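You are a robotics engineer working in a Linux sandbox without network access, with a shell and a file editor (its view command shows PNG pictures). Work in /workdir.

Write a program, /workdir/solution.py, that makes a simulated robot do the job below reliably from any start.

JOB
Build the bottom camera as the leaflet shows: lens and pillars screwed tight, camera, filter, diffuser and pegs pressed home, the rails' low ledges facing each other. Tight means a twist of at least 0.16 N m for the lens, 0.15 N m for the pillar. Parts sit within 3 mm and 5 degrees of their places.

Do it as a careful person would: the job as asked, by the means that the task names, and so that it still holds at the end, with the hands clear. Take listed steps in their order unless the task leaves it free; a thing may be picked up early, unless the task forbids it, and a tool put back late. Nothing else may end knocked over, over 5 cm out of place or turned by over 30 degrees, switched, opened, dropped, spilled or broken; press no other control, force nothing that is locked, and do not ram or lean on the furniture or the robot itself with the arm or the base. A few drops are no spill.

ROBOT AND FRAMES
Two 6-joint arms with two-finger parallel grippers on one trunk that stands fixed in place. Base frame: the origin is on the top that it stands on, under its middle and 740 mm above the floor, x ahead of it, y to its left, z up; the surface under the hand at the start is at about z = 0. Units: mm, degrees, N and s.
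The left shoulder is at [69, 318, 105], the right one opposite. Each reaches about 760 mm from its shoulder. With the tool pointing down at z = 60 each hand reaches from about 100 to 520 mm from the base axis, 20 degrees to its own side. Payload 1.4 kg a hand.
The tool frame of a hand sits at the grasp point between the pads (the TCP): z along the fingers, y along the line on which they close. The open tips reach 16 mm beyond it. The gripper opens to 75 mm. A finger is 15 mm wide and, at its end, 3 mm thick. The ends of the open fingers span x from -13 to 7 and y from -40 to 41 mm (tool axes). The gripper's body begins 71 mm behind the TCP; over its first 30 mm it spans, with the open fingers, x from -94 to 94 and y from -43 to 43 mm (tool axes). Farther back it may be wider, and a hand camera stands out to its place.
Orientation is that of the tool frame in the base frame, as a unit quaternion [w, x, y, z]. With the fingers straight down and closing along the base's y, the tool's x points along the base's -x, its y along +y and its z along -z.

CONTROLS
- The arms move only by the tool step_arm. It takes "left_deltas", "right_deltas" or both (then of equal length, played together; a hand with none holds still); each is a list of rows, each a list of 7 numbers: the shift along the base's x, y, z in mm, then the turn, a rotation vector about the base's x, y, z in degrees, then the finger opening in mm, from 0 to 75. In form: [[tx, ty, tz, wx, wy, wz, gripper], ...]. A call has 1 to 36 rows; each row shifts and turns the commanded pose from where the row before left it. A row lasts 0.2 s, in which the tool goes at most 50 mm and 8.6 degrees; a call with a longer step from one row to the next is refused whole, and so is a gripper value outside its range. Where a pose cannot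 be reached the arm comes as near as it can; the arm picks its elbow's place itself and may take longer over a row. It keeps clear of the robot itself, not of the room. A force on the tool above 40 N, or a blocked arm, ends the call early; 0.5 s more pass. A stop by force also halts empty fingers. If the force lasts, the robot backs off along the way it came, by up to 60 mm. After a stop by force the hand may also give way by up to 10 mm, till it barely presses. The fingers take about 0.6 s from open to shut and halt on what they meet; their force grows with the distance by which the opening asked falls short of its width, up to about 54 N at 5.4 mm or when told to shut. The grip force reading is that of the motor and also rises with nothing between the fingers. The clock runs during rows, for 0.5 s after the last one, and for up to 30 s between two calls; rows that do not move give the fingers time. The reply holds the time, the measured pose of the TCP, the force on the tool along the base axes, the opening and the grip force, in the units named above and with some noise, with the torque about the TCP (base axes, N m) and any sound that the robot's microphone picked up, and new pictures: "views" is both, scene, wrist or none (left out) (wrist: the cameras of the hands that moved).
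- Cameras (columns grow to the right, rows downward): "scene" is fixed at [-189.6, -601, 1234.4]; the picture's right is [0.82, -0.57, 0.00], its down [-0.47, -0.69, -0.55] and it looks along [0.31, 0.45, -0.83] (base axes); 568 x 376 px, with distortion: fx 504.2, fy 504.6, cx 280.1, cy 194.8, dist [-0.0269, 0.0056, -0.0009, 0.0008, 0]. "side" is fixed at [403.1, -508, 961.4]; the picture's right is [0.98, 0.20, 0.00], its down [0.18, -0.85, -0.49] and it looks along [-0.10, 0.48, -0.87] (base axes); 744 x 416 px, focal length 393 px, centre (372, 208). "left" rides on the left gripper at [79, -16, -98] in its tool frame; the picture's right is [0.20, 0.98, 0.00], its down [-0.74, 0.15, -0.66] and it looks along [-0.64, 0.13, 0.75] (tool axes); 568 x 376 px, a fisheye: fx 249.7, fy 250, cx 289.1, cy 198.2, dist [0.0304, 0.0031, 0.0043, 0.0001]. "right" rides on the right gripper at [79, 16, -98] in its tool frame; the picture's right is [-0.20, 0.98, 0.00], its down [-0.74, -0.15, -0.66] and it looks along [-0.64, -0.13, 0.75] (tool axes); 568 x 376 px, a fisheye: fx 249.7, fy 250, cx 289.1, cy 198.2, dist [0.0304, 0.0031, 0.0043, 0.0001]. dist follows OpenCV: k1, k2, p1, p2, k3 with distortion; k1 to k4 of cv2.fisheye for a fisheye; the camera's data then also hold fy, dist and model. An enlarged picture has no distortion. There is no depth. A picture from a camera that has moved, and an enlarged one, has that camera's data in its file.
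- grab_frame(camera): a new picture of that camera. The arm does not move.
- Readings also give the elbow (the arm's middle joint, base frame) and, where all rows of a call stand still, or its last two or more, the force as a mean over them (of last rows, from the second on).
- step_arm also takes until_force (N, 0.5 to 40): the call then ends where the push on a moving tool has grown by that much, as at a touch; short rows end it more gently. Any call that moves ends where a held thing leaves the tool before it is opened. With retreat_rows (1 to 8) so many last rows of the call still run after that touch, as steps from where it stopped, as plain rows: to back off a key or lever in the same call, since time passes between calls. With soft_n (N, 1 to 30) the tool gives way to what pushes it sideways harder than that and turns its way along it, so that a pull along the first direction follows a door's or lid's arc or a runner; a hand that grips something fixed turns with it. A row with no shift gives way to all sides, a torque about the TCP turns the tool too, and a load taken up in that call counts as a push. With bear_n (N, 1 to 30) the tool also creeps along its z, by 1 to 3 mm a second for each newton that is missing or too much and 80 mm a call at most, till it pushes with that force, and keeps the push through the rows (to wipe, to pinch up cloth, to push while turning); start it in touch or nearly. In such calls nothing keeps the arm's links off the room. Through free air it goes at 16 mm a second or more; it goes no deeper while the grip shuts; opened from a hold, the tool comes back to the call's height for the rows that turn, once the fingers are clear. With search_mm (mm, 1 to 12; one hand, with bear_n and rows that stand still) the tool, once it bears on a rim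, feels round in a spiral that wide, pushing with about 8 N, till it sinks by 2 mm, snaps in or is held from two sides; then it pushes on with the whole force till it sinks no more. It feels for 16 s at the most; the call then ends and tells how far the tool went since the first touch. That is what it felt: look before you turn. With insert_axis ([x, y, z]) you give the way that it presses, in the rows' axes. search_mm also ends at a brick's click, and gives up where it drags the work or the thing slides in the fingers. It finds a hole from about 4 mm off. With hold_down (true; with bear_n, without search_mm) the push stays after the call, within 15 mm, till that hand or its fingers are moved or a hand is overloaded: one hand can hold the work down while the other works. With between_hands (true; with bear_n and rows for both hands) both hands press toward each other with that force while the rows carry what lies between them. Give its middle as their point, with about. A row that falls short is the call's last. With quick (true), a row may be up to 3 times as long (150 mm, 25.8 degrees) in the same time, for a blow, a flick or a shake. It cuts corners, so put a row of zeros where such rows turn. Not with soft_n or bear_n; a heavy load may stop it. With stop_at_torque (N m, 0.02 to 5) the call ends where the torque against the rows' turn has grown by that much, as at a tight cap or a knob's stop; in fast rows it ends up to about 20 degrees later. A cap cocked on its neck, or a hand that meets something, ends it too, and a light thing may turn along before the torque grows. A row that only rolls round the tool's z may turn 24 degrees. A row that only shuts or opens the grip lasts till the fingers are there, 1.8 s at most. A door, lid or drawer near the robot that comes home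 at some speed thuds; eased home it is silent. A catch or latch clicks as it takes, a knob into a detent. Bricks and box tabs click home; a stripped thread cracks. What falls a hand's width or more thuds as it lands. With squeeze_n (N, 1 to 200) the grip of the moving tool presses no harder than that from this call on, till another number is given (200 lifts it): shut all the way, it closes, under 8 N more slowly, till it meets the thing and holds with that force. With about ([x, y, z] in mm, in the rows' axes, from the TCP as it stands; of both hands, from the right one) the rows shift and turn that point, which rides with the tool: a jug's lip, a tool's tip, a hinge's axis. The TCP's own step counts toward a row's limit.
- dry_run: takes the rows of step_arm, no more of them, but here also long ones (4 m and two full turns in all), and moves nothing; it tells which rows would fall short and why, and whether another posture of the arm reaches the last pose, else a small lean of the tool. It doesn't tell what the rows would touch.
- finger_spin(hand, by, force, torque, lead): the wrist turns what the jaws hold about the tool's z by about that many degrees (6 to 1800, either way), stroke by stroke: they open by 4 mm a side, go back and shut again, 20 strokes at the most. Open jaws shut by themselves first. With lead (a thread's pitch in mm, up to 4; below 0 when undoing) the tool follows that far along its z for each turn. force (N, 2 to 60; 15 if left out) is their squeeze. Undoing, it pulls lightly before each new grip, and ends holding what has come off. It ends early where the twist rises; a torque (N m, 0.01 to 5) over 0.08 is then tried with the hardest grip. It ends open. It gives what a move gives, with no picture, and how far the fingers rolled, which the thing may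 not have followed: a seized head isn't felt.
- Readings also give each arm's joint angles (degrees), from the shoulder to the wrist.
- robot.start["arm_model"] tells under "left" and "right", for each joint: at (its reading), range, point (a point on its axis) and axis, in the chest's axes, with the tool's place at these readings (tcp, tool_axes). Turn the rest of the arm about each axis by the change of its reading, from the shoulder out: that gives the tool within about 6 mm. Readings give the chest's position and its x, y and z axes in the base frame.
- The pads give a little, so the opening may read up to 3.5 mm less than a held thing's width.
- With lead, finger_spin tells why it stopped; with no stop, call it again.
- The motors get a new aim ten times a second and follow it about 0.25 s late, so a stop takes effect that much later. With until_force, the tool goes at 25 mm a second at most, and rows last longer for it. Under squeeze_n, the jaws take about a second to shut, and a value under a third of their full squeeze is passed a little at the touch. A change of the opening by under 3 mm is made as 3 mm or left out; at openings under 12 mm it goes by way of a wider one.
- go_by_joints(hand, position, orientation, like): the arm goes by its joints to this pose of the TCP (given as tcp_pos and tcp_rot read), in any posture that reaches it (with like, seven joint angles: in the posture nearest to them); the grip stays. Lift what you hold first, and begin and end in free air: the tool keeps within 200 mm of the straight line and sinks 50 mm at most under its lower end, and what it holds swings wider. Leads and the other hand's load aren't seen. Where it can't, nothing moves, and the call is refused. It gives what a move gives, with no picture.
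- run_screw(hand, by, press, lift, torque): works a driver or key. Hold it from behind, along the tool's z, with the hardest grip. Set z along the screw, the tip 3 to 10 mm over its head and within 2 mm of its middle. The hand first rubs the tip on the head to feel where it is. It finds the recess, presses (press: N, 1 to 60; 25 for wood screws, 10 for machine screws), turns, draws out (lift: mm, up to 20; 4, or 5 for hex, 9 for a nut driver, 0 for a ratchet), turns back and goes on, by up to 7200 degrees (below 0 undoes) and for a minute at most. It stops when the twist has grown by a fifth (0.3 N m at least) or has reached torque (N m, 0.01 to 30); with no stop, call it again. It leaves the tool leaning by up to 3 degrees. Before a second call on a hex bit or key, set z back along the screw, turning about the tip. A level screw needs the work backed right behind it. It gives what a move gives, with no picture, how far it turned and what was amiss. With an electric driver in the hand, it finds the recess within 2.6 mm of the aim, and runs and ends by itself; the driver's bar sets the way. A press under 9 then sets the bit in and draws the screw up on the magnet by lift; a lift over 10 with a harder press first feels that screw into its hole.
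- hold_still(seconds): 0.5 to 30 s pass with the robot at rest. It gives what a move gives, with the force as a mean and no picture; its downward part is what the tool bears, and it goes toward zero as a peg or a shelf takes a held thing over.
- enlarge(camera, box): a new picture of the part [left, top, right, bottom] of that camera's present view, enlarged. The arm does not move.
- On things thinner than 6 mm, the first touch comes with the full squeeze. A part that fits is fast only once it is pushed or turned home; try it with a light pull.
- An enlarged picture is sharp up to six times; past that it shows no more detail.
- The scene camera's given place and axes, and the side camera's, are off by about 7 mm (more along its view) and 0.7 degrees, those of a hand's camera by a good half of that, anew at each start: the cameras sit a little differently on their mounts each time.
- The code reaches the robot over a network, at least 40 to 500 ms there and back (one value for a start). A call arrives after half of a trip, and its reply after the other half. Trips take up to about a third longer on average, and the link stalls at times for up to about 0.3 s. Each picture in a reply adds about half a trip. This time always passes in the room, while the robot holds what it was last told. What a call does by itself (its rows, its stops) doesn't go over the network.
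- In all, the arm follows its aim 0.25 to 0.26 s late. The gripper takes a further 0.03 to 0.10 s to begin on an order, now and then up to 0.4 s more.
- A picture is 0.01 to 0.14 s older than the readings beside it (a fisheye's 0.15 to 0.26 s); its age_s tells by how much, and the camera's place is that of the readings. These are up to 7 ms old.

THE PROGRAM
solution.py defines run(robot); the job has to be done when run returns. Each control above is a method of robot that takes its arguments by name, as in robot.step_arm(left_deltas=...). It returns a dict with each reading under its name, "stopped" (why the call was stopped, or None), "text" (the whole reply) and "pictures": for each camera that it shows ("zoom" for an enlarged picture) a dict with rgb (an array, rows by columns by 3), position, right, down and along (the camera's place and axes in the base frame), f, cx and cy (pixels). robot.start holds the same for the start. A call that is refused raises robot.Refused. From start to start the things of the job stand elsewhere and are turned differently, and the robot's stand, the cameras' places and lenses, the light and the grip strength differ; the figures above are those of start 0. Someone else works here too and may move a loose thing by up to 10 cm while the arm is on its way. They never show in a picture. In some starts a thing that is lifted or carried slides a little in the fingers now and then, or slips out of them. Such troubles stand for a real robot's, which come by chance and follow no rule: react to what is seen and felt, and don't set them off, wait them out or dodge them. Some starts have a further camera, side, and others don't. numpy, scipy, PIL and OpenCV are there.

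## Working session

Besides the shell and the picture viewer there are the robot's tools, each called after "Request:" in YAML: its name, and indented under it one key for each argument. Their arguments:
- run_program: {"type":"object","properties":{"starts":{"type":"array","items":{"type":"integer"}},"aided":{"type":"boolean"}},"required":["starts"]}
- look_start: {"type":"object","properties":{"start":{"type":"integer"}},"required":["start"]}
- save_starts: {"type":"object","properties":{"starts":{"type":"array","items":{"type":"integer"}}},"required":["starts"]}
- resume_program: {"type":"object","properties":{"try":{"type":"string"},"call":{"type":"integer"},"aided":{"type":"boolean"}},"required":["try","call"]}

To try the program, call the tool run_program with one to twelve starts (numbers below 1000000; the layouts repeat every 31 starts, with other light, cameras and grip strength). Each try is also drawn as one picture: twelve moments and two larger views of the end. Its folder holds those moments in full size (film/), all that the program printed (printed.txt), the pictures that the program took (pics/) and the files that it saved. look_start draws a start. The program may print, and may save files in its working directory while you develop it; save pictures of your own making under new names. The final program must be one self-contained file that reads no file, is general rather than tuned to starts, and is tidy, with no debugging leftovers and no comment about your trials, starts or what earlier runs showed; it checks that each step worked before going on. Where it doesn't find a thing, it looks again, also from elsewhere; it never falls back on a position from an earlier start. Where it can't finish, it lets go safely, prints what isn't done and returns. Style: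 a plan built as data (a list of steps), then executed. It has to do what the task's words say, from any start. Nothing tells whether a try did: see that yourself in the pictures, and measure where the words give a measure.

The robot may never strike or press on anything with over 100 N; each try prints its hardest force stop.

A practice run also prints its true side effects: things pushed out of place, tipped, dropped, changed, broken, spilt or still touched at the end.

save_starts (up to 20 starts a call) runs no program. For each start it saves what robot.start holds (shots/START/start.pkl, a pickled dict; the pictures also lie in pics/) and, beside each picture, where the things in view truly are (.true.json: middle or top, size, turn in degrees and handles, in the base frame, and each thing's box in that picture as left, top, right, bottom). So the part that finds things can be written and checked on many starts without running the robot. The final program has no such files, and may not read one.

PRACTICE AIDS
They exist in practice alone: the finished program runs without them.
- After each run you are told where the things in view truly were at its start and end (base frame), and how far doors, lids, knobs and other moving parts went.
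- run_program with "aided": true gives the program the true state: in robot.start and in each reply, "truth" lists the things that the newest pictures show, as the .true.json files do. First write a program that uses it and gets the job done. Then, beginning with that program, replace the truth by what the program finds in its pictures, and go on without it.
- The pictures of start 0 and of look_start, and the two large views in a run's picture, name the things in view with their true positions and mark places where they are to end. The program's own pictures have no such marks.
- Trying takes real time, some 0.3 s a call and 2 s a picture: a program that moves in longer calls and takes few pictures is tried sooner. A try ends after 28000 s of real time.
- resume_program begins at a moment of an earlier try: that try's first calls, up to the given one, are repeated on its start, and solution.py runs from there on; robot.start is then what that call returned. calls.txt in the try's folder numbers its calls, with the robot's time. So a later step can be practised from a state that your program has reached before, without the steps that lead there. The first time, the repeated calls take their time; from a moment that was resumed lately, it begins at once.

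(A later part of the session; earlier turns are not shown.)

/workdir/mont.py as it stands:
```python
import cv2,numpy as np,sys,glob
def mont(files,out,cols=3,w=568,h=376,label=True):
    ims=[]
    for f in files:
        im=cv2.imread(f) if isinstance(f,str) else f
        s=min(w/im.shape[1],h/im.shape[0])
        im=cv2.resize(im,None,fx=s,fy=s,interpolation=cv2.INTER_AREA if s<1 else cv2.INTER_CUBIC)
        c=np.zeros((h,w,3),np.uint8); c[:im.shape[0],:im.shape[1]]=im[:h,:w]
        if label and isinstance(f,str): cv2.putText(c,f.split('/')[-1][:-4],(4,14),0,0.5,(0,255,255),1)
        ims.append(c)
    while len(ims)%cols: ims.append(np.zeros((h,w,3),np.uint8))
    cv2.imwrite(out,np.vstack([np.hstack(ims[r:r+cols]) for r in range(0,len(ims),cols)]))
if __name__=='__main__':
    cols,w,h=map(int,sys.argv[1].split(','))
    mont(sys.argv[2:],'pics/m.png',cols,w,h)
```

View /workdir/pics/m.png

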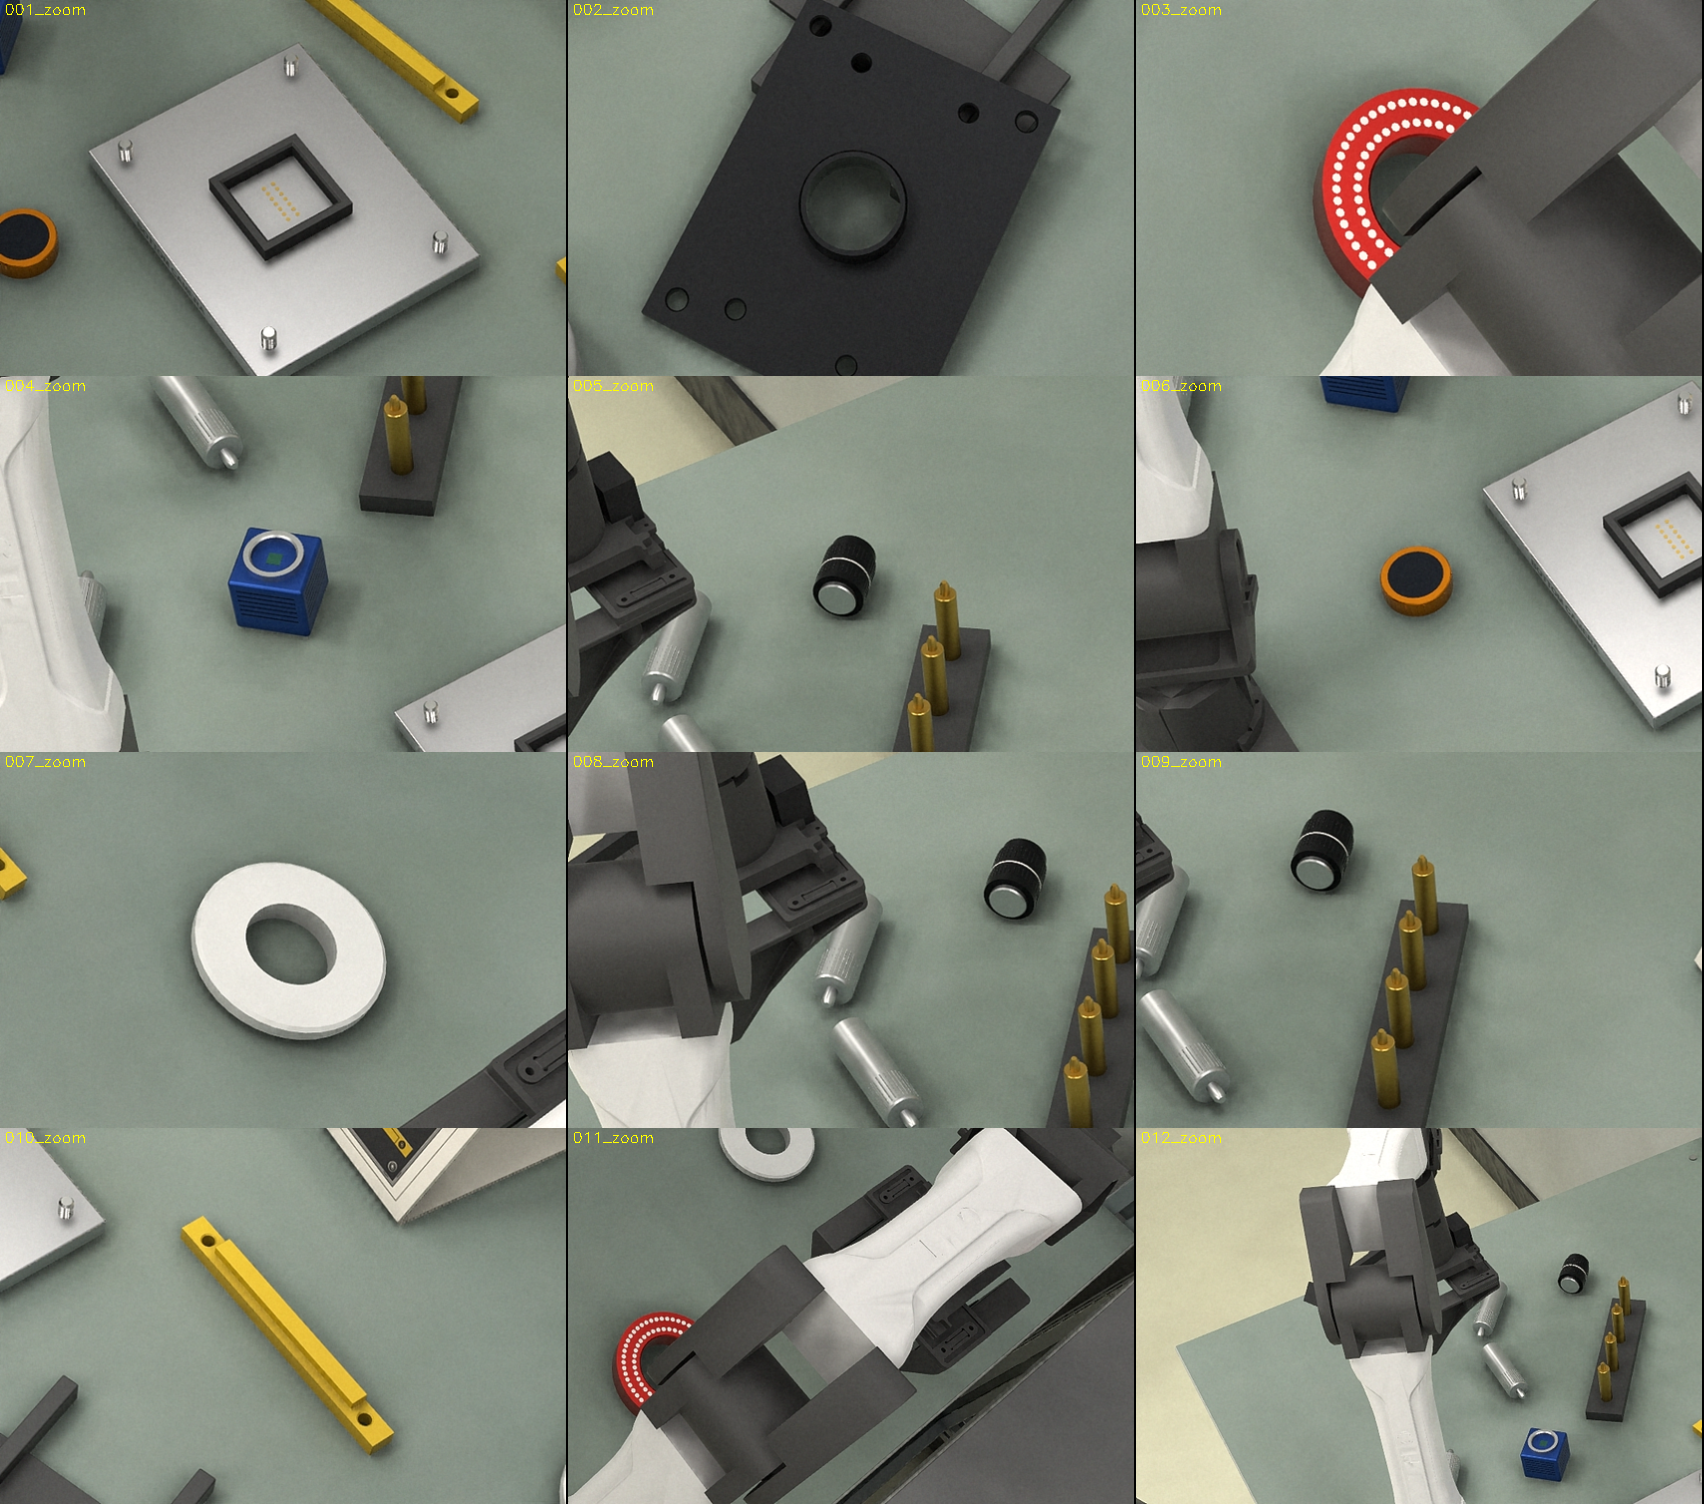

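```bash
cd /workdir; python3 mont.py 3,640,400 runs/003_start6/pics/0{14,15,16,17,19,23,24}_zoom.png runs/003_start9/pics/0{02,05,13,14,17}_zoom.png
```

```text
[ WARN:0@0.022] global loadsave.cpp:275 findDecoder imread_('runs/003_start6/pics/015_zoom.png'): can't open/read file: check file path/integrity
Traceback (most recent call last):
  File "/workdir/mont.py", line 15, in <module>
    mont(sys.argv[2:],'pics/m.png',cols,w,h)
    ~~~~^^^^^^^^^^^^^^^^^^^^^^^^^^^^^^^^^^^^
  File "/workdir/mont.py", line 6, in mont
    s=min(w/im.shape[1],h/im.shape[0])
            ^^^^^^^^
AttributeError: 'NoneType' object has no attribute 'shape'
```

View /workdir/pics/m.png

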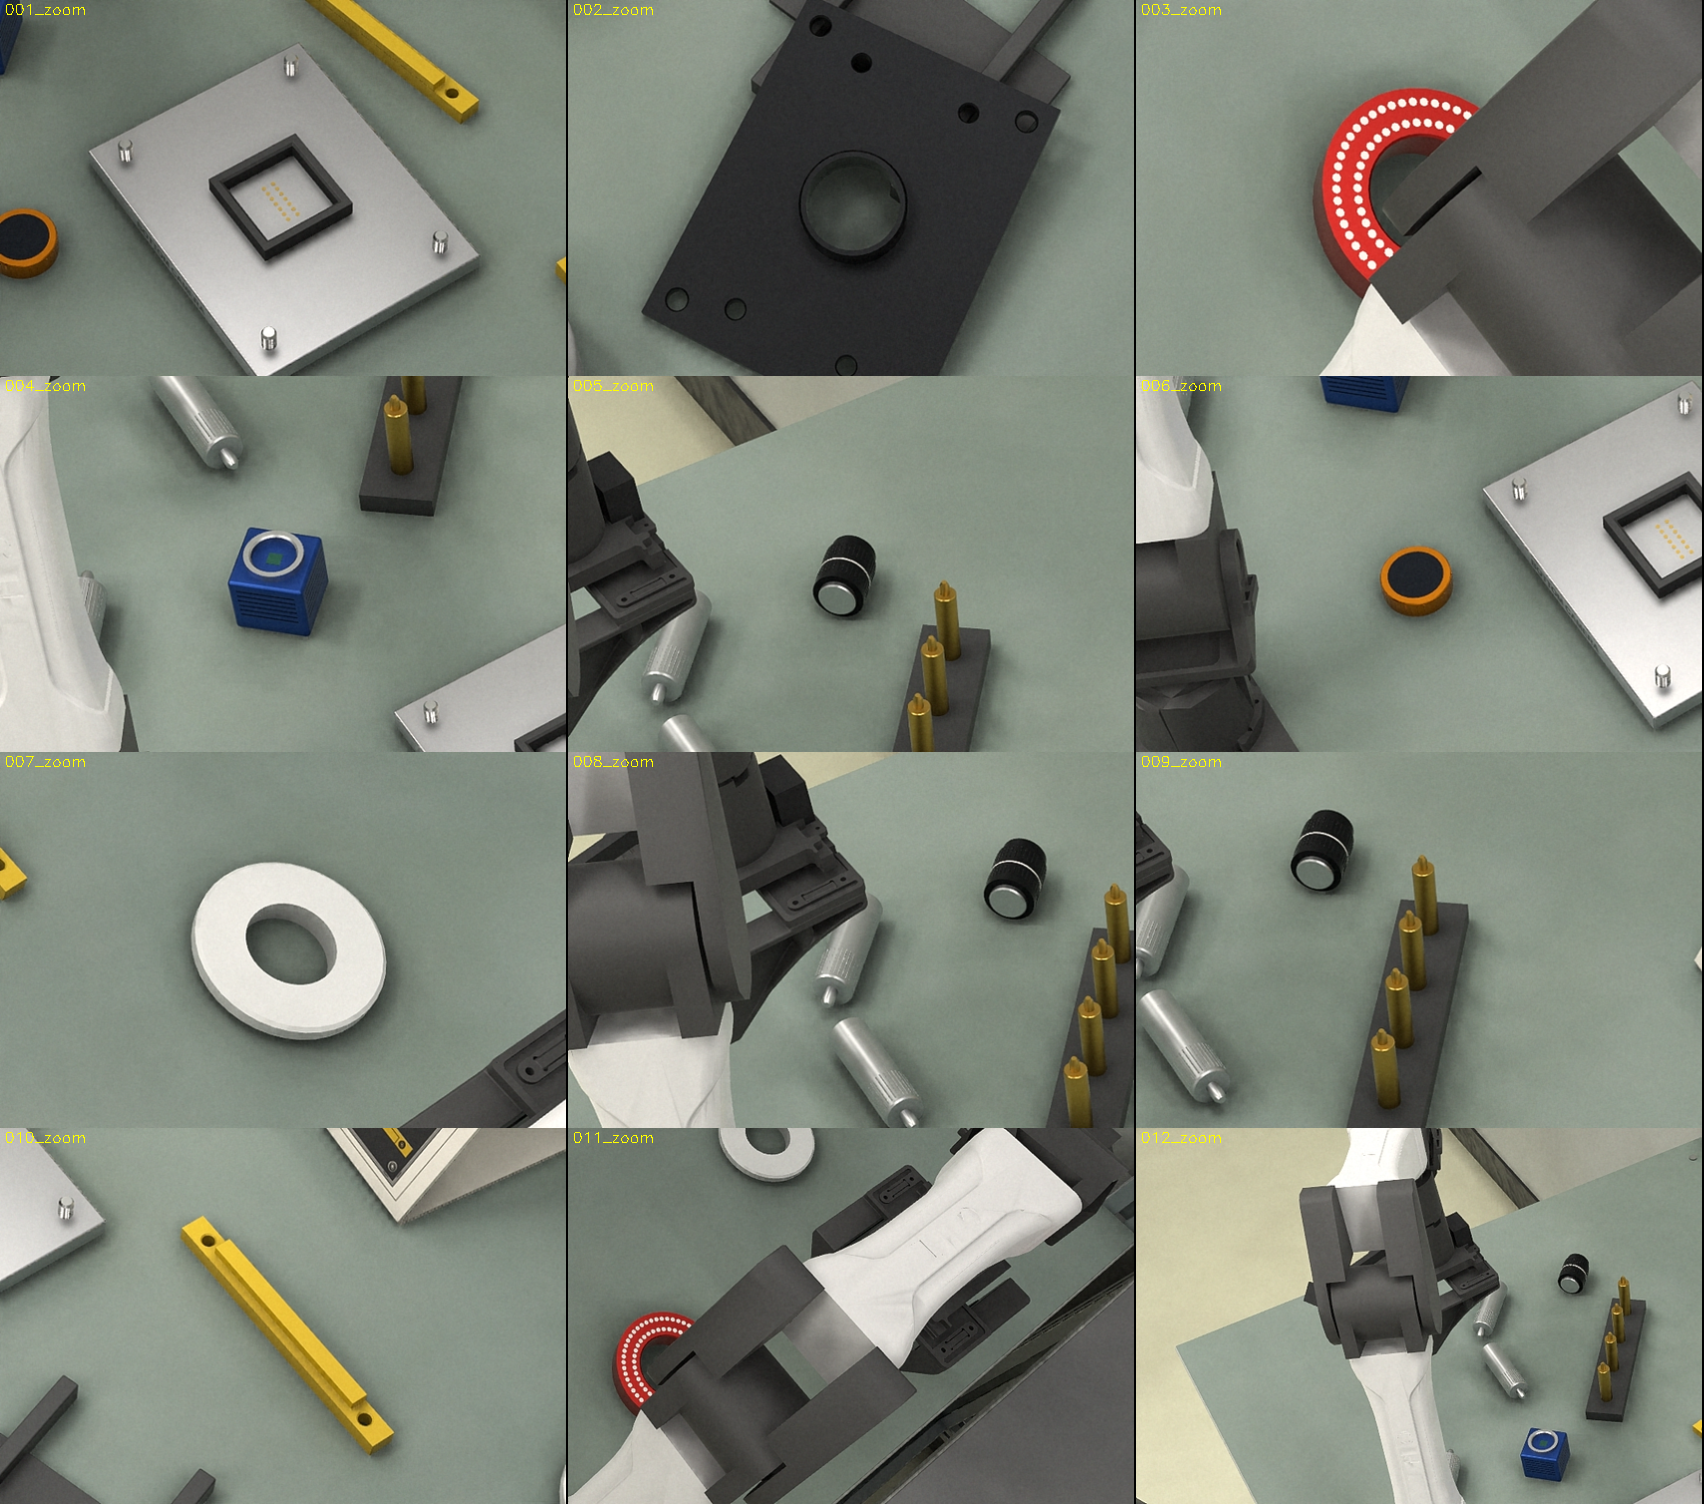

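```bash
cd /workdir; ls runs/003_start6/pics/*.png runs/003_start9/pics/*.png | sed 's/.*pics.//' | tr '\n' ' '; df -h /workdir /tmp | cat
```

```text
000_left.png 000_right.png 000_scene.png 000_side.png 001_zoom.png 002_zoom.png 003_zoom.png 004_zoom.png 005_zoom.png 006_zoom.png 007_zoom.png 008_zoom.png 009_zoom.png 010_zoom.png 011_zoom.png 012_zoom.png 013_zoom.png 014_zoom.png 016_zoom.png 017_zoom.png 018_zoom.png 019_zoom.png 020_zoom.png 021_zoom.png 022_zoom.png 023_zoom.png 024_zoom.png 025_zoom.png 000_left.png 000_right.png 000_scene.png 000_side.png 001_zoom.png 002_zoom.png 003_zoom.png 004_zoom.png 005_zoom.png 006_zoom.png 007_zoom.png 008_zoom.png 009_zoom.png 010_zoom.png 011_zoom.png 013_zoom.png 014_zoom.png 015_zoom.png 016_zoom.png 017_zoom.png 018_zoom.png 019_zoom.png 020_zoom.png 021_zoom.png 022_zoom.png 023_zoom.png 025_zoom.png 026_zoom.png Filesystem      Size  Used Avail Use% Mounted on
/dev/vda        252G  1.5G   80G   2% /
/dev/vda        252G  1.5G   80G   2% /
```

```bash
cd /workdir; python3 mont.py 3,600,380 runs/003_start6/pics/0{14,16,17,18,24,25}_zoom.png runs/003_start9/pics/0{02,05,14,15,18,26}_zoom.png
```

```text
(no output)
```

View /workdir/pics/m.png

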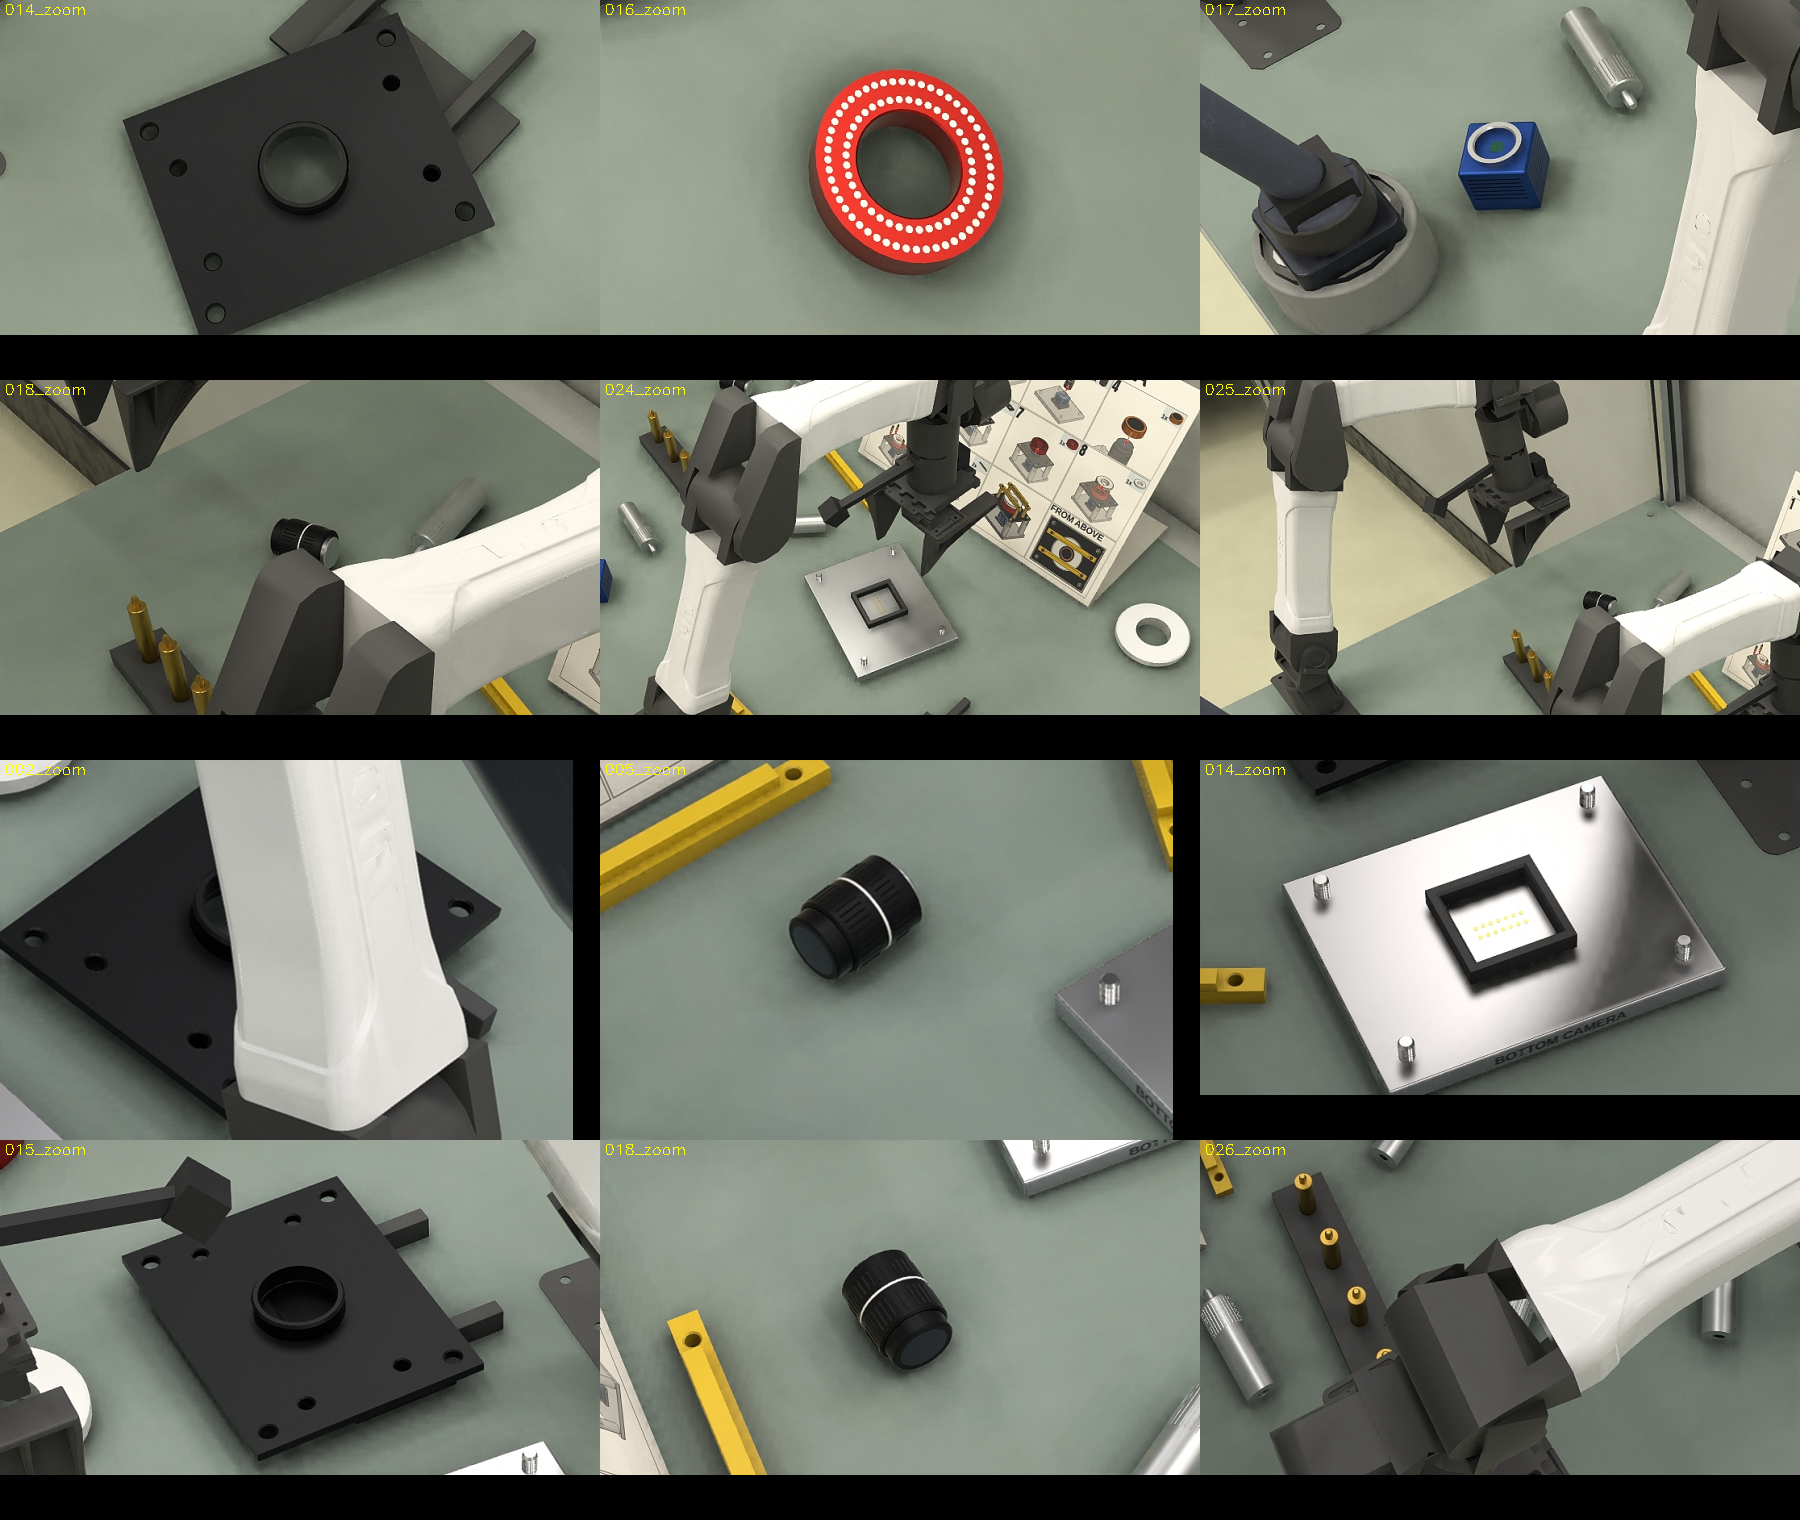

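```bash
mkdir -p /workdir/dev; cd /workdir; cat > dev/ex.py <<'EOF'
import numpy as np, cv2, time, pickle, sys, os
from scipy.spatial.transform import Rotation as Rot
np.set_printoptions(precision=2, suppress=True, linewidth=200)
def rv(v): return Rot.from_rotvec(np.asarray(v,float),degrees=True).as_matrix()
def vr(R): return Rot.from_matrix(R).as_rotvec(degrees=True)
def pose(p,R=np.eye(3)):
    T=np.eye(4);T[:3,:3]=R;T[:3,3]=p;return T
def quat(q): return Rot.from_quat([q[1],q[2],q[3],q[0]]).as_matrix()
DOWN=np.diag([-1.,1,-1])
def down(yaw,tilt=0,side=0): return rv([0,0,yaw])@rv([0,-tilt,0])@rv([side,0,0])@DOWN
def tcp(r,h): return pose(r[h+'_tcp_pos'],quat(r[h+'_tcp_rot']))
class Log:
    def __init__(s,robot):
        s.robot=robot; s.rec=[]; s.start=robot.start; s.Refused=robot.Refused; s.last=robot.start
        s.f=open('log.txt','w')
    def p(s,*a): print(*a,file=s.f,flush=True)
    def __getattr__(s,n):
        def f(**k):
            t0=time.time(); r=getattr(s.robot,n)(**k); s.rec.append((n,k,r,time.time()-t0))
            if 'left_tcp_pos' in r: s.last=r
            return r
        return f
    def save(s): pickle.dump((s.start,s.rec),open('rec.pkl','wb'))
def rows(A,B,g,step=30,ang=7,extra=0):
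    d=B[:3,3]-A[:3,3]; w=vr(B[:3,:3]@A[:3,:3].T)
    n=int(max(1,np.ceil(np.linalg.norm(d)/step),np.ceil(np.linalg.norm(w)/ang)))
    return [[*map(float,d/n),*map(float,w/n),float(g)]]*n+[[0,0,0,0,0,0,float(g)]]*extra
def err(A,B): return np.r_[A[:3,3]-B[:3,3],vr(A[:3,:3]@B[:3,:3].T)]
def fk(m,q):
    T=np.eye(4)
    for a,p,ax,x in zip(m['at'],m['point'],m['axis'],q):
        ax=np.array(ax,float)
        if not ax.any(): continue
        R=rv(ax/np.linalg.norm(ax)*(x-a)); T=T@pose(p-R@p,R)
    return T@pose(m['tcp'],np.array(m['tool_axes']).T)
EOF
cat > solution.py <<'EOF'
import sys; sys.path.insert(0,'/workdir/dev')
from ex import *
def run(robot):
    R=Log(robot)
    h='right'
    C=tcp(robot.start,h)
    def go(B,g=75,**k):
        nonlocal C
        t=R.last['t']
        r=R.step_arm(**{h+'_deltas':rows(C,B,g)},**k); C=B
        M=tcp(r,h); F=fk(robot.start['arm_model'][h],r[h+'_joint angles']); F[2,3]+=105
        R.p(B[:3,3],'meas-cmd',err(M,B),'fk-meas',err(F,M),r[h+'_force'],r[h+'_joint angles'],round(r['t']-t,2),round(R.rec[-1][3],2),r['stopped'])
        return r
    r=go(pose([350,-250,200],down(0)))
    R.p(r['text'])
    for i in range(3): go(C)
    for ax in range(3):
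        for d in (1,1,1,1,1,1,1,1,-1,-1,-1,-1,-1,-1,-1,-1,-1,-1,-1,-1):
            B=C.copy();B[ax,3]+=d; go(B)
    for P,y in (([250,-100,150],30),([450,-200,120],0),([300,-500,150],-60),([350,-300,300],0),([300,-50,100],90)):
        T=pose(P,down(y)); go(T)
        for i in range(5):
            e=err(T,tcp(R.last,h)); R.p('   e',e)
            go(pose(C[:3,3]+e[:3],rv(e[3:])@C[:3,:3]))
    r=R.dry_run(right_deltas=[[300,0,0,0,0,0,75],[100,0,0,0,0,0,75]]); R.p(r)
    r=R.hold_still(seconds=1); R.p(r['text'])
    R.save()
EOF
```

```text
(no output)
```

Request:
run_program:
  starts: [0]

```text
start 0: the program ran to its end; ended at 95 s after 96 calls; force stops 1, the hardest at 49 N; side effects: none; picture: runs/004_start0/film.png
truly, at the start (base frame, mm): camera base middle [321.0, 129.0, 13.0], turned -90.0 degrees; carrier plate middle [341.0, -121.0, 22.0], turned -67.0 degrees; ring light middle [210.0, -368.0, 14.0], turned 118.0 degrees; board rail middle [193.0, 178.0, 8.0], turned -90.0 degrees; board rail middle [459.0, 91.0, 8.0], turned -78.0 degrees; camera middle [274.0, 295.0, 23.0], turned 29.0 degrees; lens middle [226.0, 567.0, 17.0], turned 123.0 degrees; lens filter middle [264.0, 483.0, 6.0], turned 12.0 degrees; pillar middle [265.0, 375.0, 13.0], turned 160.0 degrees; pillar middle [360.0, 367.0, 13.0], turned 99.0 degrees; pillar middle [73.0, 484.0, 13.0], turned -133.0 degrees; pillar middle [442.0, 599.0, 13.0], turned 156.0 degrees; diffuser ring middle [559.0, -111.0, 8.0], turned -87.0 degrees; brass peg middle [447.0, 499.0, 40.0], turned -82.0 degrees; brass peg middle [454.0, 450.0, 40.0], turned -82.0 degrees; brass peg middle [461.0, 400.0, 40.0], turned -82.0 degrees
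truly, at the end (base frame, mm): camera base middle [321.0, 129.0, 13.0], turned -90.0 degrees; carrier plate middle [341.0, -121.0, 22.0], turned -67.0 degrees; ring light middle [210.0, -368.0, 14.0], turned 118.0 degrees; board rail middle [193.0, 178.0, 8.0], turned -90.0 degrees; board rail middle [459.0, 91.0, 8.0], turned -78.0 degrees; camera middle [274.0, 295.0, 23.0], turned 29.0 degrees; lens middle [226.0, 567.0, 17.0], turned 123.0 degrees; lens filter middle [264.0, 483.0, 6.0], turned 12.0 degrees; pillar middle [265.0, 375.0, 13.0], turned 160.0 degrees; pillar middle [360.0, 367.0, 13.0], turned 99.0 degrees; pillar middle [73.0, 484.0, 13.0], turned -133.0 degrees; pillar middle [442.0, 599.0, 13.0], turned 156.0 degrees; diffuser ring middle [559.0, -111.0, 8.0], turned -87.0 degrees; brass peg middle [447.0, 499.0, 40.0], turned -82.0 degrees; brass peg middle [454.0, 450.0, 40.0], turned -82.0 degrees; brass peg middle [461.0, 400.0, 40.0], turned -82.0 degrees
```

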